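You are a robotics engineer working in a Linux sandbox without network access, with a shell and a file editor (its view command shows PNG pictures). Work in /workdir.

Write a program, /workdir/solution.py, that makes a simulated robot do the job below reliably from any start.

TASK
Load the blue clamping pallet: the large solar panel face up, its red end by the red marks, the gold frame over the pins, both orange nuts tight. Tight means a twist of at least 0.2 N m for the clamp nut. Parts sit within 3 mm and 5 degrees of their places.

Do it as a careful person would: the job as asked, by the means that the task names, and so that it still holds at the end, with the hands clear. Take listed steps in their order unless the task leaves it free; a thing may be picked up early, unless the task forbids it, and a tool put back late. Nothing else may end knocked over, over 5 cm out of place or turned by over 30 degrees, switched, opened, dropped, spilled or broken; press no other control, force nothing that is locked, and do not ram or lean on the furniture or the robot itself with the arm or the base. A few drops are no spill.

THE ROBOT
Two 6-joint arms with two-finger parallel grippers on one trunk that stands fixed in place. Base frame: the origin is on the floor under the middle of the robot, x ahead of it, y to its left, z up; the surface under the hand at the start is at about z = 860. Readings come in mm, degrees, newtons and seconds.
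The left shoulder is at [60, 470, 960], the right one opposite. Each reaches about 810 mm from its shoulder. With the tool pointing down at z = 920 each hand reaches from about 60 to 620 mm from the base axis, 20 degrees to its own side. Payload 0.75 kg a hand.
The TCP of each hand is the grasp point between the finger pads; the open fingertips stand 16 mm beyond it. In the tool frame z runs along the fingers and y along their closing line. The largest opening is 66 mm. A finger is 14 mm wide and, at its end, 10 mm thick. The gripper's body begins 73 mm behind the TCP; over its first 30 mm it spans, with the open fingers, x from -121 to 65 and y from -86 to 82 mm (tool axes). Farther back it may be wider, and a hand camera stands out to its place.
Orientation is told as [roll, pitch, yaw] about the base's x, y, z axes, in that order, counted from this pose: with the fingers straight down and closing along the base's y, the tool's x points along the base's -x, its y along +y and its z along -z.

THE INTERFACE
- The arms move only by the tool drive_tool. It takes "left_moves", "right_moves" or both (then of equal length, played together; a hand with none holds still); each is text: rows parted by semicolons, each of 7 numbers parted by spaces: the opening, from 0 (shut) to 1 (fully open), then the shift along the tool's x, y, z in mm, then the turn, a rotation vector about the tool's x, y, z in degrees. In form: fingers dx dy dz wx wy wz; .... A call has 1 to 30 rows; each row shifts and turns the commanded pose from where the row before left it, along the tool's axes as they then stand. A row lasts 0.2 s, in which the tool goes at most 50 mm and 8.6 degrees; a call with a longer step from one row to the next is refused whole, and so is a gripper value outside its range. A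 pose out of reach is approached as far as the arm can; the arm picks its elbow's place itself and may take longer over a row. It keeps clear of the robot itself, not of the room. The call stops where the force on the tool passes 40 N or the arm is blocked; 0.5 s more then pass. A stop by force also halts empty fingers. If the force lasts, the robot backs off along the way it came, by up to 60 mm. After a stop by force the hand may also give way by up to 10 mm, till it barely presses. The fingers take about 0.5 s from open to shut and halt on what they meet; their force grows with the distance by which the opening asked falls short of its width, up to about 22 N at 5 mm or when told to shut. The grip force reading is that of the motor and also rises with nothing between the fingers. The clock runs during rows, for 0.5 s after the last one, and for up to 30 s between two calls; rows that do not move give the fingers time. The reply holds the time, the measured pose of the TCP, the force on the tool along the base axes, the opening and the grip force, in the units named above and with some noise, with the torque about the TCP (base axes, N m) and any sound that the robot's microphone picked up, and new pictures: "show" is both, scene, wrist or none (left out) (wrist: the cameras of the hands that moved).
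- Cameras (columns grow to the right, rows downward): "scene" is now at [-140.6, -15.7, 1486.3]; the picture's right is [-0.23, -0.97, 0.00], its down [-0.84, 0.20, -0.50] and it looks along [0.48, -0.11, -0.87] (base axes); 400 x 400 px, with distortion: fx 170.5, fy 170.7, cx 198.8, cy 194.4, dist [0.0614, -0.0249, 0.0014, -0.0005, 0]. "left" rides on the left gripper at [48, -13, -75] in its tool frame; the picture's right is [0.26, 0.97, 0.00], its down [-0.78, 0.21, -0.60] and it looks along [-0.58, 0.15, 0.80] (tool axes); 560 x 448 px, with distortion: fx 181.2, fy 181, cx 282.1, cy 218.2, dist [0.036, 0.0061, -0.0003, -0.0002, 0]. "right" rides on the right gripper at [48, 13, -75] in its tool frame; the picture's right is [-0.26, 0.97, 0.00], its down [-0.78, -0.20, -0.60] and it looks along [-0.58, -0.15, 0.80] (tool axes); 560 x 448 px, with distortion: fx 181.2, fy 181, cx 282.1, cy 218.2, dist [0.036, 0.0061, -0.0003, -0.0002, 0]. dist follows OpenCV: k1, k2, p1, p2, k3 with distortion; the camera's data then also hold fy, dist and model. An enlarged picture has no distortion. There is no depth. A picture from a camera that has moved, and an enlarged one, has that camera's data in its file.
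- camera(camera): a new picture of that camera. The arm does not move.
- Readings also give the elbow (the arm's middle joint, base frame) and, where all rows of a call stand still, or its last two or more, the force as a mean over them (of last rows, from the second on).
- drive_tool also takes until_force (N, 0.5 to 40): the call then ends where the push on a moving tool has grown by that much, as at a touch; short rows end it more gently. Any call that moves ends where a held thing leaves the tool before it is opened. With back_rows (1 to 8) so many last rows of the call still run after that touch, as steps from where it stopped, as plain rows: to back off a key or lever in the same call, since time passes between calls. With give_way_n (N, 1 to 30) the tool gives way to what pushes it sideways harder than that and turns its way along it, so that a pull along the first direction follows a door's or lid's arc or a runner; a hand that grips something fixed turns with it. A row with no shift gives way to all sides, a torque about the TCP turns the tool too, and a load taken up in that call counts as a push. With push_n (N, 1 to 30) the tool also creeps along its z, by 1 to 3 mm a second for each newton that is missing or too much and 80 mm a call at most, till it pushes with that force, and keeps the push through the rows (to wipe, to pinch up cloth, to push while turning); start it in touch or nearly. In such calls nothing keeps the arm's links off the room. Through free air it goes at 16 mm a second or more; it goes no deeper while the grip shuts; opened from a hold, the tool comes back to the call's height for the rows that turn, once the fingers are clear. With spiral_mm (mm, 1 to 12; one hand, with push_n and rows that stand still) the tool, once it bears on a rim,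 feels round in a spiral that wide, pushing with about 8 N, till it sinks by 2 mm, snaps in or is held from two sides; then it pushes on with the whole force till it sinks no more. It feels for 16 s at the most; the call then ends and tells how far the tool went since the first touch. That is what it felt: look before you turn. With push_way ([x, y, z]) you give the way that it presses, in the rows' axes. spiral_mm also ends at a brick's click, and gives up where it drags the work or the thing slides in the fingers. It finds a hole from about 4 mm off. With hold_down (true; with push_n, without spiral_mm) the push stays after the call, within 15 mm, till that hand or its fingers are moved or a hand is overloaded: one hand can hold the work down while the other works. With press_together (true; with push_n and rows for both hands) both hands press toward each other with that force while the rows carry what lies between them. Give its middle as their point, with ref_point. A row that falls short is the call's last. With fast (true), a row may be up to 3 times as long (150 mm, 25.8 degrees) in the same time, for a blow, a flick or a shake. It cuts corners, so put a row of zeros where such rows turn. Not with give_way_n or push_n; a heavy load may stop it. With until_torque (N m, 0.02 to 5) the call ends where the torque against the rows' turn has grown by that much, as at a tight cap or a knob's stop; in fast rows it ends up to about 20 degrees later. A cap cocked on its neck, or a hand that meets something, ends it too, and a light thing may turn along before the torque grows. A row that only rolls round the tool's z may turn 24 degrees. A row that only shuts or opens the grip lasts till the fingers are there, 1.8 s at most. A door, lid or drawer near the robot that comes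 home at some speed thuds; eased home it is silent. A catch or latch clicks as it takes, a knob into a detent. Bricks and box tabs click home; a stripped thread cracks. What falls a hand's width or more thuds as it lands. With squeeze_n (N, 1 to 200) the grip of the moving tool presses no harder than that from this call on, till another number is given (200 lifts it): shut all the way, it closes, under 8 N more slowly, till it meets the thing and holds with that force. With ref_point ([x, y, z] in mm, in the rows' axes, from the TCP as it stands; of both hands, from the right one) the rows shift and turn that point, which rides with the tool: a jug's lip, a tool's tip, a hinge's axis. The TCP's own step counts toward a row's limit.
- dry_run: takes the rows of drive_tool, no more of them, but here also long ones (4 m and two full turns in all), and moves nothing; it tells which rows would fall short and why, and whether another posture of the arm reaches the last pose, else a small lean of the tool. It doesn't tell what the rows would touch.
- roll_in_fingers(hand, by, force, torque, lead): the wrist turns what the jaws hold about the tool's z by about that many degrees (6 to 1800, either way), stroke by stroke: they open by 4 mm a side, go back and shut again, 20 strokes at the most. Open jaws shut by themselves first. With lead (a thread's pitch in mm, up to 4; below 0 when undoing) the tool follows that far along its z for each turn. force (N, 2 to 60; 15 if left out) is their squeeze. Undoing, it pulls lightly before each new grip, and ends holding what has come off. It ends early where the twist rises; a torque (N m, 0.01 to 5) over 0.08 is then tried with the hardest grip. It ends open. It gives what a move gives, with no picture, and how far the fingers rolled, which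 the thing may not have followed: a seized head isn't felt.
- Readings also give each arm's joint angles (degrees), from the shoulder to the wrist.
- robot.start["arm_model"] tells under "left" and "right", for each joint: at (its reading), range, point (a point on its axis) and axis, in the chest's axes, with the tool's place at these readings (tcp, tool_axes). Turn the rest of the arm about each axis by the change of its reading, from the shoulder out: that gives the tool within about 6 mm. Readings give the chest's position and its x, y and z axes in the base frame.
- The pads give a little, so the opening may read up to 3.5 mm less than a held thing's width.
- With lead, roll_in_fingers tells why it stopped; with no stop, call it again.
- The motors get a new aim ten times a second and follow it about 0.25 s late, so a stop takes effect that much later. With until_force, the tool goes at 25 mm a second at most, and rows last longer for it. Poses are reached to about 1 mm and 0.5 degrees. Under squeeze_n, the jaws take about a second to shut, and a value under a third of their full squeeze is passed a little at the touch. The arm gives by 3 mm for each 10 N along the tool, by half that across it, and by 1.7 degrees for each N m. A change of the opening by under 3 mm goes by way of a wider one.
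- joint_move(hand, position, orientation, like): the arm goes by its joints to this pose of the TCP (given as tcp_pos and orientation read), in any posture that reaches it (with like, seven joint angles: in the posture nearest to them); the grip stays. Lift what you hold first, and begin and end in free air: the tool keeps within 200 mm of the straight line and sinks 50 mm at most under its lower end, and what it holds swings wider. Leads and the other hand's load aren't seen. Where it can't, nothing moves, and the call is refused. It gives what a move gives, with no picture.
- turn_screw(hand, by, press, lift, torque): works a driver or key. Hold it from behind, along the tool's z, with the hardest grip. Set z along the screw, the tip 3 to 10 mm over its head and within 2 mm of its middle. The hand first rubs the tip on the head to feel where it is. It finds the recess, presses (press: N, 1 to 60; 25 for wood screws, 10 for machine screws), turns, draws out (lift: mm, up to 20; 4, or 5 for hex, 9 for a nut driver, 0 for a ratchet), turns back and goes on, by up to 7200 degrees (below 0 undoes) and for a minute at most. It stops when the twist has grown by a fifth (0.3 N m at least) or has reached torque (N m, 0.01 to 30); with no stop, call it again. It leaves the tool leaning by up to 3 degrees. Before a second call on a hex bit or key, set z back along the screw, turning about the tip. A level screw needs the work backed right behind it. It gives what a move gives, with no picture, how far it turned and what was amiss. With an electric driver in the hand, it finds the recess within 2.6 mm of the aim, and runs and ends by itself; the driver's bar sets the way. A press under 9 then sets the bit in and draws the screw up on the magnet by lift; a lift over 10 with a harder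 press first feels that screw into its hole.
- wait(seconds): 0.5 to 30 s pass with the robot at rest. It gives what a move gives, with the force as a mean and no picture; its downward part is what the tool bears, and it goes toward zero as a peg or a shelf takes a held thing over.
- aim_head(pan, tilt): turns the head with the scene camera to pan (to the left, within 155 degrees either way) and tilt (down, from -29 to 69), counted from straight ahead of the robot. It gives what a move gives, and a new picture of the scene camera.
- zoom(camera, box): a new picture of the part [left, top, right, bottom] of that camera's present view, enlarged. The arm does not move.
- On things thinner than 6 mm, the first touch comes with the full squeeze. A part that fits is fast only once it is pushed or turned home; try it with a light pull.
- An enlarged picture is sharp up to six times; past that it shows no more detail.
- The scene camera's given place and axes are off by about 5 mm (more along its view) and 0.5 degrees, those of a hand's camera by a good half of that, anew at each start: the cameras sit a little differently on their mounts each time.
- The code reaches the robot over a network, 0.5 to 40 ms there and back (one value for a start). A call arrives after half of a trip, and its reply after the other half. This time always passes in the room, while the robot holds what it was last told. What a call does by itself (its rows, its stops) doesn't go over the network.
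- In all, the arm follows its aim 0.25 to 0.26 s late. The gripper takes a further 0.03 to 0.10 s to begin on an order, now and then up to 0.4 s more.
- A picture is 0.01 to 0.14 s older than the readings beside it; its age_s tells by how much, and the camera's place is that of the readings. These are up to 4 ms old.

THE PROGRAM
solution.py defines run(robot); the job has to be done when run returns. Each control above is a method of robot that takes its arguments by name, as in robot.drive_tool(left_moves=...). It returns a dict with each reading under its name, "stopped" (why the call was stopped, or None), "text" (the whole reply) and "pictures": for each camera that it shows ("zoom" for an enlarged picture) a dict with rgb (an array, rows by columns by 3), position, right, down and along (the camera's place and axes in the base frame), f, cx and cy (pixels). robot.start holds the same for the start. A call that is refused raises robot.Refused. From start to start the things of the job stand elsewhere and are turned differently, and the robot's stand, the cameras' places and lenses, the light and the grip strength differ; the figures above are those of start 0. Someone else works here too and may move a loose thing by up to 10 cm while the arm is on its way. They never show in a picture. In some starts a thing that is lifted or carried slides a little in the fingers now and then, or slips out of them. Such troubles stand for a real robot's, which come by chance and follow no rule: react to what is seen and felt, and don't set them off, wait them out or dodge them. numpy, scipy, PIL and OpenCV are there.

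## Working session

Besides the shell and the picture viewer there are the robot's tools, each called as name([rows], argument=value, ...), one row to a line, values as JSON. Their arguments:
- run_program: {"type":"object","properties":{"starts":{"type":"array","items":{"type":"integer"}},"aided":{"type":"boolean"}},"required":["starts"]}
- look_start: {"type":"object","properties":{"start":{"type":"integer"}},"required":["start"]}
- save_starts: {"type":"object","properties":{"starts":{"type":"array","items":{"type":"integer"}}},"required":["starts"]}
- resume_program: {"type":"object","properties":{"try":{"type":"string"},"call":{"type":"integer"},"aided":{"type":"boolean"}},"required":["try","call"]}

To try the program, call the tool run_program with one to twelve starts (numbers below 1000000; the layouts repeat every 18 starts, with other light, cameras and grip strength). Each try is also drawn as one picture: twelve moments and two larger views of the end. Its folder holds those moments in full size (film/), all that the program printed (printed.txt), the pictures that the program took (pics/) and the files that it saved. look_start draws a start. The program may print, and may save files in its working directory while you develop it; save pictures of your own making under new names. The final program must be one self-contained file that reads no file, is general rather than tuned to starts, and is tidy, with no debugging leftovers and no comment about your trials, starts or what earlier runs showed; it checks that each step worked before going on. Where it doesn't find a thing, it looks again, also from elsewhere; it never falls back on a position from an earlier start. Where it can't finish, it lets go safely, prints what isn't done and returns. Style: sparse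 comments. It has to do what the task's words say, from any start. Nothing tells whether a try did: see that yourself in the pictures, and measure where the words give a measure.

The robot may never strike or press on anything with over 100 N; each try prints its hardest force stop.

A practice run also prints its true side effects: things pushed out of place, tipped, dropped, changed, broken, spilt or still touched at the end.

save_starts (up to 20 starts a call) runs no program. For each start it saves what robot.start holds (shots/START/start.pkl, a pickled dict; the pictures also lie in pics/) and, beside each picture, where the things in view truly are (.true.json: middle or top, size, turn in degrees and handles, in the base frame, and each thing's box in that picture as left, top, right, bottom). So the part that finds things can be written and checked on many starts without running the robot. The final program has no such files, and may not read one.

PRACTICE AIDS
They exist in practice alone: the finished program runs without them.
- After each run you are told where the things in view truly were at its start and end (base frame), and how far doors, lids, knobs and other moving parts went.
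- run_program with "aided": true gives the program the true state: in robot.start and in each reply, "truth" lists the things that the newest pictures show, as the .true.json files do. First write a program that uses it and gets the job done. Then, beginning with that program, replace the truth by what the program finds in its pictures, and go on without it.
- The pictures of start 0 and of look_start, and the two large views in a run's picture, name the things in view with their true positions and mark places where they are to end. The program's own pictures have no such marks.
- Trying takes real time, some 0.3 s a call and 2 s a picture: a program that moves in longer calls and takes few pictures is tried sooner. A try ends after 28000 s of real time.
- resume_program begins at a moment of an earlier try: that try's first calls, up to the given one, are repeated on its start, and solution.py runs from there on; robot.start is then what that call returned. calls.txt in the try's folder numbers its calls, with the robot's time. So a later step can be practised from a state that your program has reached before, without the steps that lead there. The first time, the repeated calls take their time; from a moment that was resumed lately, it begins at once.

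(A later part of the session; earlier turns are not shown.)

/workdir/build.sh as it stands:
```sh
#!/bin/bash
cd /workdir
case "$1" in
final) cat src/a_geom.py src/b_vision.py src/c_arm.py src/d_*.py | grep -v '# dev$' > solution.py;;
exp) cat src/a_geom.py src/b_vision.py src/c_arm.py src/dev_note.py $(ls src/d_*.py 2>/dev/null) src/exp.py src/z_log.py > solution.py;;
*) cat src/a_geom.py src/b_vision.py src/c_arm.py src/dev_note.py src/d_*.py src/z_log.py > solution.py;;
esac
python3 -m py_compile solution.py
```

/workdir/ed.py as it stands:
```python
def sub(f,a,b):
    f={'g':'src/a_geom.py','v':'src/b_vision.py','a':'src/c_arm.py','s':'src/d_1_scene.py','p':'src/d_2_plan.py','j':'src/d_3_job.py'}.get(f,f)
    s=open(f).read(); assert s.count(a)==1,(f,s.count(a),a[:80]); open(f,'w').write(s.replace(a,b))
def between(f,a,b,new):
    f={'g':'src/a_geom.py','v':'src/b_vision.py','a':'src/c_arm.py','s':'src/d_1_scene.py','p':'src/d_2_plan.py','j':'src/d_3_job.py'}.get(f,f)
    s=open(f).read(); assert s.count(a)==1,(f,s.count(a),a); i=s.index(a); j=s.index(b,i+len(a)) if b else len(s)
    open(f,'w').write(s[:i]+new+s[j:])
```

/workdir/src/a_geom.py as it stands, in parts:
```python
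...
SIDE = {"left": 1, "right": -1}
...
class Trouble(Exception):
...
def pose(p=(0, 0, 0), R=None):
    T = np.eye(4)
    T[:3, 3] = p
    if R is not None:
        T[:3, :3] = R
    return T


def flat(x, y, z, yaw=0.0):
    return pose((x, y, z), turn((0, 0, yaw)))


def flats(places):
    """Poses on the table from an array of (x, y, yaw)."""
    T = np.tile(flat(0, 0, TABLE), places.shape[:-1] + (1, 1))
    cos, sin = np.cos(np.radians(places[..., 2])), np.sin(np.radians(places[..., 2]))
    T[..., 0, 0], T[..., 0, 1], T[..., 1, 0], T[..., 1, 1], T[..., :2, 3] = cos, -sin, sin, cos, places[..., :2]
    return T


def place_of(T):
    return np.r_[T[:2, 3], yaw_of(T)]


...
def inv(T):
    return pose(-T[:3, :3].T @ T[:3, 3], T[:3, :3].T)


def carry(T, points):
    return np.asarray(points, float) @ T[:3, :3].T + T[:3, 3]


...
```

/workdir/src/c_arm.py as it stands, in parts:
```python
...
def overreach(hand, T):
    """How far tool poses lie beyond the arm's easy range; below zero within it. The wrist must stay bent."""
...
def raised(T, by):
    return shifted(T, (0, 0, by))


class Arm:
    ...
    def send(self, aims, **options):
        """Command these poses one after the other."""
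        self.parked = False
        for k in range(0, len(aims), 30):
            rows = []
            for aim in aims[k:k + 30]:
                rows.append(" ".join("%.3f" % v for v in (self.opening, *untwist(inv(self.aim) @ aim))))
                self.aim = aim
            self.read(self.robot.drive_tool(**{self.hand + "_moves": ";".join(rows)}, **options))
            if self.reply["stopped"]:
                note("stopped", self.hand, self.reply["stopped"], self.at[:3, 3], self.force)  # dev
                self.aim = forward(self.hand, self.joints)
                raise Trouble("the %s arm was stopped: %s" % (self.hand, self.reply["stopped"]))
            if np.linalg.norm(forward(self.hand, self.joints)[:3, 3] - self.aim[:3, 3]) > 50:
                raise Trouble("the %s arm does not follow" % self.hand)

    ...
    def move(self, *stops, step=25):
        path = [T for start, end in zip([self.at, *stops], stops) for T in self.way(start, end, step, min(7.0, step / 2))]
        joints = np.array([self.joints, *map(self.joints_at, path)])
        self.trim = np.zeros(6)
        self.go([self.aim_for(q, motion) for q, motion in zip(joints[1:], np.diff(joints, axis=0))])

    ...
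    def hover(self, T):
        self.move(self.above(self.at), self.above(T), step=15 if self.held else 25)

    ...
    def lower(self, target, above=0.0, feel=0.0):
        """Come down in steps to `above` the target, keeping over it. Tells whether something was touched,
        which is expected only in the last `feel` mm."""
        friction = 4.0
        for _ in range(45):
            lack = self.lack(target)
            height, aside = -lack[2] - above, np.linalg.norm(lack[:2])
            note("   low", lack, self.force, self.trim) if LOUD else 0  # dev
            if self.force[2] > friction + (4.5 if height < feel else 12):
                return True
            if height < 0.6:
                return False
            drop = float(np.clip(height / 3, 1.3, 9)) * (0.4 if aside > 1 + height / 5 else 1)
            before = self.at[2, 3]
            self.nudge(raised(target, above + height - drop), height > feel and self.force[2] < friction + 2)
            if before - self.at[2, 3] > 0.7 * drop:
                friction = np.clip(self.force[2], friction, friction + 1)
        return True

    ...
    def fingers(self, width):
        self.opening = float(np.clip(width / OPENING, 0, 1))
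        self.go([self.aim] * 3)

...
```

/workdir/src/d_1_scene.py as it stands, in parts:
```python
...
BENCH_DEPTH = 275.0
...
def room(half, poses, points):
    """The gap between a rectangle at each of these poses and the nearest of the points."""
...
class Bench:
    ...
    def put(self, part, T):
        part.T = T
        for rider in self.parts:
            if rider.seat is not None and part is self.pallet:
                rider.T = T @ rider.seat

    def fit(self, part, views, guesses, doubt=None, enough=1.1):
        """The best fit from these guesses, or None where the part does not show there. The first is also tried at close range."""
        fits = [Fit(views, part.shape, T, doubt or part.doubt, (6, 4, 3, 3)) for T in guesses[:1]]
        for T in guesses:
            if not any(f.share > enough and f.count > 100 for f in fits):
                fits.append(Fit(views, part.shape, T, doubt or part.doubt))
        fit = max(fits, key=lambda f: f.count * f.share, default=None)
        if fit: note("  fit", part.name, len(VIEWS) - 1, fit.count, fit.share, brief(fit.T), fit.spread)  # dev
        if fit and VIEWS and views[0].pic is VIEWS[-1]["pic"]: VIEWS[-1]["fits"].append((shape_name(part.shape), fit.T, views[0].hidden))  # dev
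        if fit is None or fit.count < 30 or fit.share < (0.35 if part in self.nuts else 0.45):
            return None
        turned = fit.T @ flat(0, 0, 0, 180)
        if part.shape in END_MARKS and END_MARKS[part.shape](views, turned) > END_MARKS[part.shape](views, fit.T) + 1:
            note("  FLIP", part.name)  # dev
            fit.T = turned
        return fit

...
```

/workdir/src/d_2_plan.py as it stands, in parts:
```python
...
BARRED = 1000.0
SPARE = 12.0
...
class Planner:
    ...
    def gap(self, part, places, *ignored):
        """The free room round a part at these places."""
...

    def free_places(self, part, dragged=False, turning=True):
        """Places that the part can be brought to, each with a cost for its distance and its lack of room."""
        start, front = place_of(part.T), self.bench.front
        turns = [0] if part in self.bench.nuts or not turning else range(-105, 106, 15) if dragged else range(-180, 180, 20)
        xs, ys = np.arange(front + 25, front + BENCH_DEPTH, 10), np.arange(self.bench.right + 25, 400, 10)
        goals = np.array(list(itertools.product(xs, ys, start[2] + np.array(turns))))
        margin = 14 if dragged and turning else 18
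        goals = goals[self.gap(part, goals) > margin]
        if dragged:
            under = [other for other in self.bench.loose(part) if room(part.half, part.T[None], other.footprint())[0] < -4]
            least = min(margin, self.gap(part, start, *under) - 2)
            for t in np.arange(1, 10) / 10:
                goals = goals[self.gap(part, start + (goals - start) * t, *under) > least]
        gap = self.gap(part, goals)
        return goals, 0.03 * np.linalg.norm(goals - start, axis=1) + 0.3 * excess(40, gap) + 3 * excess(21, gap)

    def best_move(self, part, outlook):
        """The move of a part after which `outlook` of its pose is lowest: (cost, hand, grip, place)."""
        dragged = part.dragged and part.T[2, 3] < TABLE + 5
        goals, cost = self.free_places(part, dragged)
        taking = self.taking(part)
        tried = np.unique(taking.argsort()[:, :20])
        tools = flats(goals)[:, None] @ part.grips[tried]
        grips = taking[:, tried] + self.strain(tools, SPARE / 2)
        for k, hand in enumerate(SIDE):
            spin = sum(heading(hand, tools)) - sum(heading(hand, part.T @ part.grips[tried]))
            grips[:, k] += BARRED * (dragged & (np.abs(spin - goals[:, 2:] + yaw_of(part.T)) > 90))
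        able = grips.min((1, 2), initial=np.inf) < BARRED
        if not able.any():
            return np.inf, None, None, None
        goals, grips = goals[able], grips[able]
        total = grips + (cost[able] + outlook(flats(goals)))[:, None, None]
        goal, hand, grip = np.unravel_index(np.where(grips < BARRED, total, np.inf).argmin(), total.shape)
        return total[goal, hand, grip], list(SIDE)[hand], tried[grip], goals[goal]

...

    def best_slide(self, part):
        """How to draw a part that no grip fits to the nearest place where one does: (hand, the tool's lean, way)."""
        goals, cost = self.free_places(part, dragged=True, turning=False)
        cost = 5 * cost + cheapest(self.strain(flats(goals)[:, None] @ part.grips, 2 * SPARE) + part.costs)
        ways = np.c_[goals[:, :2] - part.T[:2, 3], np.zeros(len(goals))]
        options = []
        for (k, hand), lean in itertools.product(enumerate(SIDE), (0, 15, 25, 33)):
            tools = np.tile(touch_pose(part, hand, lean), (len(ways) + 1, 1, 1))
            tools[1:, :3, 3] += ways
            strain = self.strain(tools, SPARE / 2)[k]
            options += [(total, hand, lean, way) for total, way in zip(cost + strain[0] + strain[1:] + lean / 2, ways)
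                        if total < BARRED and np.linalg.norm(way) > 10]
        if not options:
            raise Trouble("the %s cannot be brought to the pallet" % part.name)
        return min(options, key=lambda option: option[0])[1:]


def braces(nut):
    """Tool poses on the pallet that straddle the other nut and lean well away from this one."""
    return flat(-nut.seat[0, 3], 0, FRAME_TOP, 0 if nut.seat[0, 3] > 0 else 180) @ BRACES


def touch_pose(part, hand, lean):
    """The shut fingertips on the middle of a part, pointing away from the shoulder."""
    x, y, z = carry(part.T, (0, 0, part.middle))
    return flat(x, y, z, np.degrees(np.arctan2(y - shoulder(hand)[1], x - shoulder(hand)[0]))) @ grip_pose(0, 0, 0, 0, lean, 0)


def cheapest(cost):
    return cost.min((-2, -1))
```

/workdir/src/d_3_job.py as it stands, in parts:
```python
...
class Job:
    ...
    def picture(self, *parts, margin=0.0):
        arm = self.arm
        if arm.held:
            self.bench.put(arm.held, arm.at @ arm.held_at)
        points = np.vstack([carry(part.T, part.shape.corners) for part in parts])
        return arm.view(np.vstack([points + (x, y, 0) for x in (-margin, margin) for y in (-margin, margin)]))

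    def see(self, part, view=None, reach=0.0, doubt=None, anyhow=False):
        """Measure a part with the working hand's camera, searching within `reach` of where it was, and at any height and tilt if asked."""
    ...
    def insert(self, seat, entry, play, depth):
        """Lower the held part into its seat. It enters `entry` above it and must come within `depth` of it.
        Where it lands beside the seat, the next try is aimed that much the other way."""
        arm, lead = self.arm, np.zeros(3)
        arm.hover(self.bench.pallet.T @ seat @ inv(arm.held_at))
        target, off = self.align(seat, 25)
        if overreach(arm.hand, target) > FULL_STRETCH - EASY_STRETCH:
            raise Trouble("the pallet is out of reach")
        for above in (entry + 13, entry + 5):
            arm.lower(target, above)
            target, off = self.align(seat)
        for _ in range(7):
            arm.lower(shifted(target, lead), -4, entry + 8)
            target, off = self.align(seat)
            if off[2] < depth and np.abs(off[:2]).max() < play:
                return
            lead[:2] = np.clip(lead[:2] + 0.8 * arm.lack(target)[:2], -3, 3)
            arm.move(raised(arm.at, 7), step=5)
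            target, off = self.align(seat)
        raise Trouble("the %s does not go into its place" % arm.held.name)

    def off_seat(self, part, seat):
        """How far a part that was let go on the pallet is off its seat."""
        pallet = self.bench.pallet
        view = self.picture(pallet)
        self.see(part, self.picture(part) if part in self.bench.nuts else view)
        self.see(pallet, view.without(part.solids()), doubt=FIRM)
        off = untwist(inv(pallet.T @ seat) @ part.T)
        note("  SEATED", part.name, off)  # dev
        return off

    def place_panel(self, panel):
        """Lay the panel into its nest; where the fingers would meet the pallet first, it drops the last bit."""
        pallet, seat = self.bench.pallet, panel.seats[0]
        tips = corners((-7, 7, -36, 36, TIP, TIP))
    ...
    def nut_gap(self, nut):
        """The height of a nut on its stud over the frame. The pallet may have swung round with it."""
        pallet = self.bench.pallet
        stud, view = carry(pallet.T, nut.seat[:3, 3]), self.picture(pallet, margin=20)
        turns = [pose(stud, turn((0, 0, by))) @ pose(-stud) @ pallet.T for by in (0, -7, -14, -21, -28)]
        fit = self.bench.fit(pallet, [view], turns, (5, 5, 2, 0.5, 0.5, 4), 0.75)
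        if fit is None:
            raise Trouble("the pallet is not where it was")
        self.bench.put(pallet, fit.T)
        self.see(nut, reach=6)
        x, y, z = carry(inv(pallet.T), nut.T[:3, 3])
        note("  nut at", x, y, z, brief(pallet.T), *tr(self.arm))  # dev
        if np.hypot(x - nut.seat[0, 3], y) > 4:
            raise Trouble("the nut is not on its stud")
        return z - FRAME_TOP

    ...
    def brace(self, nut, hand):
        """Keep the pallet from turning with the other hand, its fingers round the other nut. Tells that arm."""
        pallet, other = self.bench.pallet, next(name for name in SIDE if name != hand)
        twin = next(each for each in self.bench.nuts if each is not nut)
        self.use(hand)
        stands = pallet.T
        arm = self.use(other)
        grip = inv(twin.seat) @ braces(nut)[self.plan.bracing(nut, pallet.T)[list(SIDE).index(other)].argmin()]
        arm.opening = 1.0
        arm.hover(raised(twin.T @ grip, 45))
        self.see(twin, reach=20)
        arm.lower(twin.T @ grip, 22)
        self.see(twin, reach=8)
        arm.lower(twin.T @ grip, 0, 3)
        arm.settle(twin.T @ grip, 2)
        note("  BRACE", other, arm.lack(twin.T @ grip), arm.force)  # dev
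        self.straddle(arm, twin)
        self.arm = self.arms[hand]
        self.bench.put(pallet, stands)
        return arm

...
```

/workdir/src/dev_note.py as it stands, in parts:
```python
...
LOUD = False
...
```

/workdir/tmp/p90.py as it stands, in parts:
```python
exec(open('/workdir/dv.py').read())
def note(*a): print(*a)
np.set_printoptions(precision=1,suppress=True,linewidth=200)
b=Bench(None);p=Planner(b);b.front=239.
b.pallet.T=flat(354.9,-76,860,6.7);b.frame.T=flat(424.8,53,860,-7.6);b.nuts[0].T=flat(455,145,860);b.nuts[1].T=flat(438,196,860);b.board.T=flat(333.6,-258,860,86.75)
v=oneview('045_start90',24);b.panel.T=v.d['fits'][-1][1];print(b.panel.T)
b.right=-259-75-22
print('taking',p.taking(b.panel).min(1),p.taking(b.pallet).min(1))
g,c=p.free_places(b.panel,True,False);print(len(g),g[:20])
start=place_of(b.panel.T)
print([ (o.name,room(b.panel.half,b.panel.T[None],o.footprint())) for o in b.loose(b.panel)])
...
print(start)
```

```bash
cd /workdir && python3 - <<'E'
from ed import *
sub('s',"fit.share < (0.35 if part in self.nuts else 0.45):","fit.share < 0.45:")
between('j',"        arm.hover(raised(twin.T @ grip, 45))","        arm.lower(twin.T @ grip, 0, 3)",'''        arm.hover(raised(twin.T @ grip, 45))
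        for above in (40, 20):
            arm.lower(twin.T @ grip, above)
            guesses = [twin.T @ flat(x, y, 0) for x, y in ((0, 0), (-4, 0), (4, 0), (0, -4), (0, 4))]
            fit = self.bench.fit(twin, [self.picture(twin, margin=8)], guesses, (4, 4, 3, 0.2, 0.2, 0.2))
            twin.T = fit.T if fit and fit.share > 0.7 else twin.T
''')
sub('j','''            arm.move(raised(arm.at, 7), step=5)''','''            arm.move(raised(arm.at, max(7, entry + 5 - off[2])), step=5)''')
between('j',"        pallet = self.bench.pallet\n        stud, view =","        note(\"  nut at\"",'''        pallet = self.bench.pallet
        self.see(nut, reach=8)
        lies, stud = nut.T, carry(pallet.T, nut.seat[:3, 3])
        turns = [flat(*lies[:2, 3], stud[2], by) @ pose(-stud) @ pallet.T for by in (0, -7, -14, -21, -28)]
        fit = self.bench.fit(pallet, [self.picture(pallet, margin=20)], turns, (5, 5, 2, 0.5, 0.5, 4), 0.75)
        if fit is None:
            raise Trouble("the pallet is not where it was")
        self.bench.put(pallet, fit.T)
        nut.T = lies
        x, y, z = carry(inv(pallet.T), lies[:3, 3])
''')
sub('a',"self.aim[:3, 3]) > 50:","self.aim[:3, 3]) > 65:")
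between('a',"        friction = 4.0\n","            before = self.at[2, 3]",'''        friction, centring = 4.0, 0 if feel else 4
        for _ in range(45):
            lack = self.lack(target)
            height, aside = -lack[2] - above, np.linalg.norm(lack[:2])
            note("   low", lack, self.force, self.trim) if LOUD else 0  # dev
            if self.force[2] > friction + (4.5 if height < feel else 12):
                return True
            drop = float(np.clip(height / 3, 1.3, 9)) * (0.4 if aside > 1 + height / 5 else 1)
            if height < 0.6:
                if aside < 2.5 or not centring:
                    return False
                drop, centring = 0.0, centring - 1
''')
sub('a',"height > feel and self.force[2] < friction + 2)","(height > feel or not feel) and self.force[2] < friction + 2)")
between('p',"    def free_places(self","        goals = goals[self.gap(part, goals) > margin]",'''    def free_places(self, part, dragged=False, turning=True, margin=18):
        """Places that the part can be brought to, each with a cost for its distance and its lack of room."""
        start, front = place_of(part.T), self.bench.front
        turns = [0] if part in self.bench.nuts or not turning else range(-105, 106, 15) if dragged else range(-180, 180, 20)
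        xs, ys = np.arange(front + 25, front + BENCH_DEPTH, 10), np.arange(self.bench.right + 25, 400, 10)
        goals = np.array(list(itertools.product(xs, ys, start[2] + np.array(turns))))
''')
sub('p',"least = min(margin, self.gap(part, start, *under) - 2)","least = min(margin if turning else margin / 4, self.gap(part, start, *under) - 2)")
sub('p',"goals, cost = self.free_places(part, dragged)\n","goals, cost = self.free_places(part, dragged, margin=14 if dragged else 18)\n")
between('p',"    def best_slide(self, part):","def braces(nut)",'''    def best_slide(self, part):
        """How to draw a part that no grip fits to the nearest place where one does: (hand, the tool's lean, way)."""
        for margin in (18, 12, 4):
            goals, cost = self.free_places(part, dragged=True, turning=False, margin=margin)
            cost = 5 * cost + cheapest(self.strain(flats(goals)[:, None] @ part.grips, 2 * SPARE) + part.costs)
            ways = np.c_[goals[:, :2] - part.T[:2, 3], np.zeros(len(goals))]
            options = []
            for (k, hand), lean in itertools.product(enumerate(SIDE), (0, 15, 25, 33)):
                tools = np.tile(touch_pose(part, hand, lean), (len(ways) + 1, 1, 1))
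                tools[1:, :3, 3] += ways
                strain = self.strain(tools, SPARE / 2)[k]
                options += [(total, hand, lean, way) for total, way in zip(cost + strain[0] + strain[1:] + lean / 2, ways)
                            if total < BARRED and np.linalg.norm(way) > 10]
            if options:
                return min(options, key=lambda option: option[0])[1:]
        raise Trouble("the %s cannot be brought to the pallet" % part.name)


''')
E
cat >> tmp/p90.py <<'E'
print(p.best_slide(b.panel))
E
python3 tmp/p90.py | tail -1; cat src/dev_note.py src/z_log.py src/exp.py
```

```text
('right', 0, array([ 89.9, -38. ,   0. ]))
np.set_printoptions(precision=2, suppress=True, linewidth=200)
CALL = [0]
def note(*a):
    if not globals().get("REPLAY") or CALL[0] >= REPLAY[1] - 1:
        print("#%d" % CALL[0], *[round(float(x), 2) if isinstance(x, (float, np.floating)) else x for x in a])
def truth(r, name): return [t for t in r.get('truth', []) if t['name'] == name]
def brief(T): return np.r_[T[:3, 3] - (0, 0, TABLE), yaw_of(T), np.degrees(T[:2, 2])]
VIEWS = []
LOUD = False
def shape_name(shape): return ([k for k, v in globals().items() if v is shape] + ["pallet_with_panel(%.2f,%.2f)" % tuple(shape.boxes[-1, :4].reshape(2, 2).mean(1) - (36.2, 0)) if len(shape.boxes) > 9 and shape.boxes[-1, 0] > 0 else "pallet_with_panel(%.2f,%.2f)" % tuple(shape.boxes[-1, :4].reshape(2, 2).mean(1) + (36.2, 0))])[0]
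def tr(a):
    r = LAST[0]
    p = truth(r, "clamping pallet"); n = [t for t in truth(r, "clamp nut") if t["centre"][2] > 880]
    return [("true", t["centre"], t["yaw"]) for t in p] + [(t["centre"][2], wrap(t["yaw"] - p[0]["yaw"])) for t in n if p]
LAST = [{}]

import pickle as _pk, glob as _gl
REPLAY = globals().get("REPLAY")
class _Rec:
    def __init__(s,robot):
        s._r=robot;s.Refused=robot.Refused;s.old=[]
        if REPLAY: s.old=_pk.load(open(_gl.glob('/workdir/runs/%s*/calls.pkl'%REPLAY[0])[0],'rb'))[:REPLAY[1]+1]
        s.start=s.old[0][2] if s.old else robot.start;s.log=[('start',{},s.start)]
    def __getattr__(s,n):
        f=getattr(s._r,n)
        def g(**k):
            i=len(s.log)
            if i<len(s.old):
                assert s.old[i][0]==n,(i,n,s.old[i][0]);r=s.old[i][2]
            else: r=f(**k)
            s.log.append((n,k,r));CALL[0]=i;LAST[0]=r;return r
        return g
_run=run
def run(robot):
    rec=_Rec(robot)
    import sys,io
    out=sys.stdout;sys.stdout=log=open('log.txt','w',buffering=1)
    try: _run(rec)
    except Exception:
        import traceback;print(traceback.format_exc());print('TROUBLE CRASH',traceback.format_exc()[-120:].replace(chr(10),' '))
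    finally:
        sys.stdout=out;log.close();L=open('log.txt').read().splitlines();T=[l.replace('TROUBLE the ','')[:60] for l in L if 'TROUBLE' in l];print(len(T),'troubles:',' | '.join(T[:4]),'||',L[-1][:90])
        _pk.dump(rec.log,open('calls.pkl','wb'));_pk.dump(VIEWS,open('views.pkl','wb'))
REPLAY=None
def state(a):
    r = a.reply
    if not truth(r, "clamping pallet"): r = a.robot.camera(camera=a.hand)
    p = truth(r, "clamping pallet")[0]; n = min(truth(r, "clamp nut"), key=lambda t: np.hypot(*(t["centre"][:2] - a.at[:2, 3])))
    return p["yaw"], wrap(n["yaw"] - p["yaw"])
def resync(a):
    r = a.reply; h = a.hand
    try:
        a.read(a.robot.joint_move(hand=h, position=r[h + "_tcp_pos"], orientation=r[h + "_orientation"], like=r[h + "_joint angles"]))
        a.aim = pose(r[h + "_tcp_pos"], Rotation.from_euler("xyz", r[h + "_orientation"], degrees=True).as_matrix() @ DOWN)
    except a.robot.Refused as e: note("refused", e); a.aim = forward(h, a.joints)
def tighten(self):
    a = self.arm; nut = [n for n in self.bench.nuts if n.seat is not None and not n.done][0]
    second = any(n.done for n in self.bench.nuts)
    thr, push, fresh = 0.1, 3, True
    for k in range(34 if second else 14):
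        p0, r0 = state(a); q0 = a.joints[5]; t0 = a.reply["clock"]
        rows = ";".join(["0 0 0 0 0 0 0"] * 3 + ["0 0 0 0 0 0 3"] * 8)
        a.read(a.robot.drive_tool(**{a.hand + "_moves": rows}, push_n=push, until_torque=thr))
        stop = a.reply["stopped"]; p1, r1 = state(a); tip = a.at[2, 3] - TIP - TABLE - 29
        note("tw", "push %d thr %.2f dq %.0f T %.2f fz %.0f w %.1f tip %.1f pal %d nut %d dt %.1f" % (push, thr, a.joints[5] - q0, a.torque, a.force[2], a.width, tip, wrap(p1 - p0), wrap(r1 - r0), a.reply["clock"] - t0), (stop or "")[:70])
        if k < 2: note("text", a.reply["text"][:500].replace("\n", " "))
        if stop and "torque" in stop: thr += 0.04
        elif abs(wrap(p1 - p0)) > 6: push += 2
        if thr > 0.39 or push > 11: break
        if not stop: resync(a)
        else: a.aim = forward(a.hand, a.joints)
        a.bear()
        self.nut_gap(nut) if abs(wrap(p1 - p0)) > 6 else 0
        if tip < 3.5 or a.joints[5] > 130: self.regrip(nut)
    if not a.reply["stopped"]: resync(a)
    else: a.aim = forward(a.hand, a.joints)
    if second: raise SystemExit
    return 1.0
Job.tighten = tighten
_r0 = run
def run(robot):
    try: _r0(robot)
    except SystemExit: pass
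```

```bash
cd /workdir && cp src/exp.py tmp/exp_old.py && cat > src/exp.py <<'E'
REPLAY=None
DROP={"panel","frame","nut"}
RNG=[None]
_insert=Job.insert
def insert(self,seat,*a):
    arm=self.arm;part=arm.held
    if part.name in DROP:
        rng=RNG[0]
        for _ in range(50):
            d=rng.uniform(-1,1,3)*{"panel":(60,55,35),"frame":(60,55,35),"nut":(45,40,10)}[part.name]
            T=self.bench.pallet.T@seat@flat(d[0],d[1],0,d[2])@inv(arm.held_at)
            if overreach(arm.hand,arm.above(T))<10 and T[0,3]>self.bench.front+45: break
        DROP.discard(part.name);note("DROP",part.name,d)
        arm.hover(T);arm.fingers(66 if part.name!="nut" else 40)
        raise Trouble("the %s dropped"%part.name)
    return _insert(self,seat,*a)
Job.insert=insert
_advance=Job.advance
def advance(self):
    if any(n.down for n in self.bench.nuts): print("TEST OK");raise SystemExit
    return _advance(self)
Job.advance=advance
_r0=run
def run(robot):
    RNG[0]=np.random.default_rng(int(1000*np.abs(robot.start["left_tcp_pos"]).sum()))
    try: _r0(robot)
    except SystemExit: pass
E
./build.sh exp
```

```text
(no output)
```

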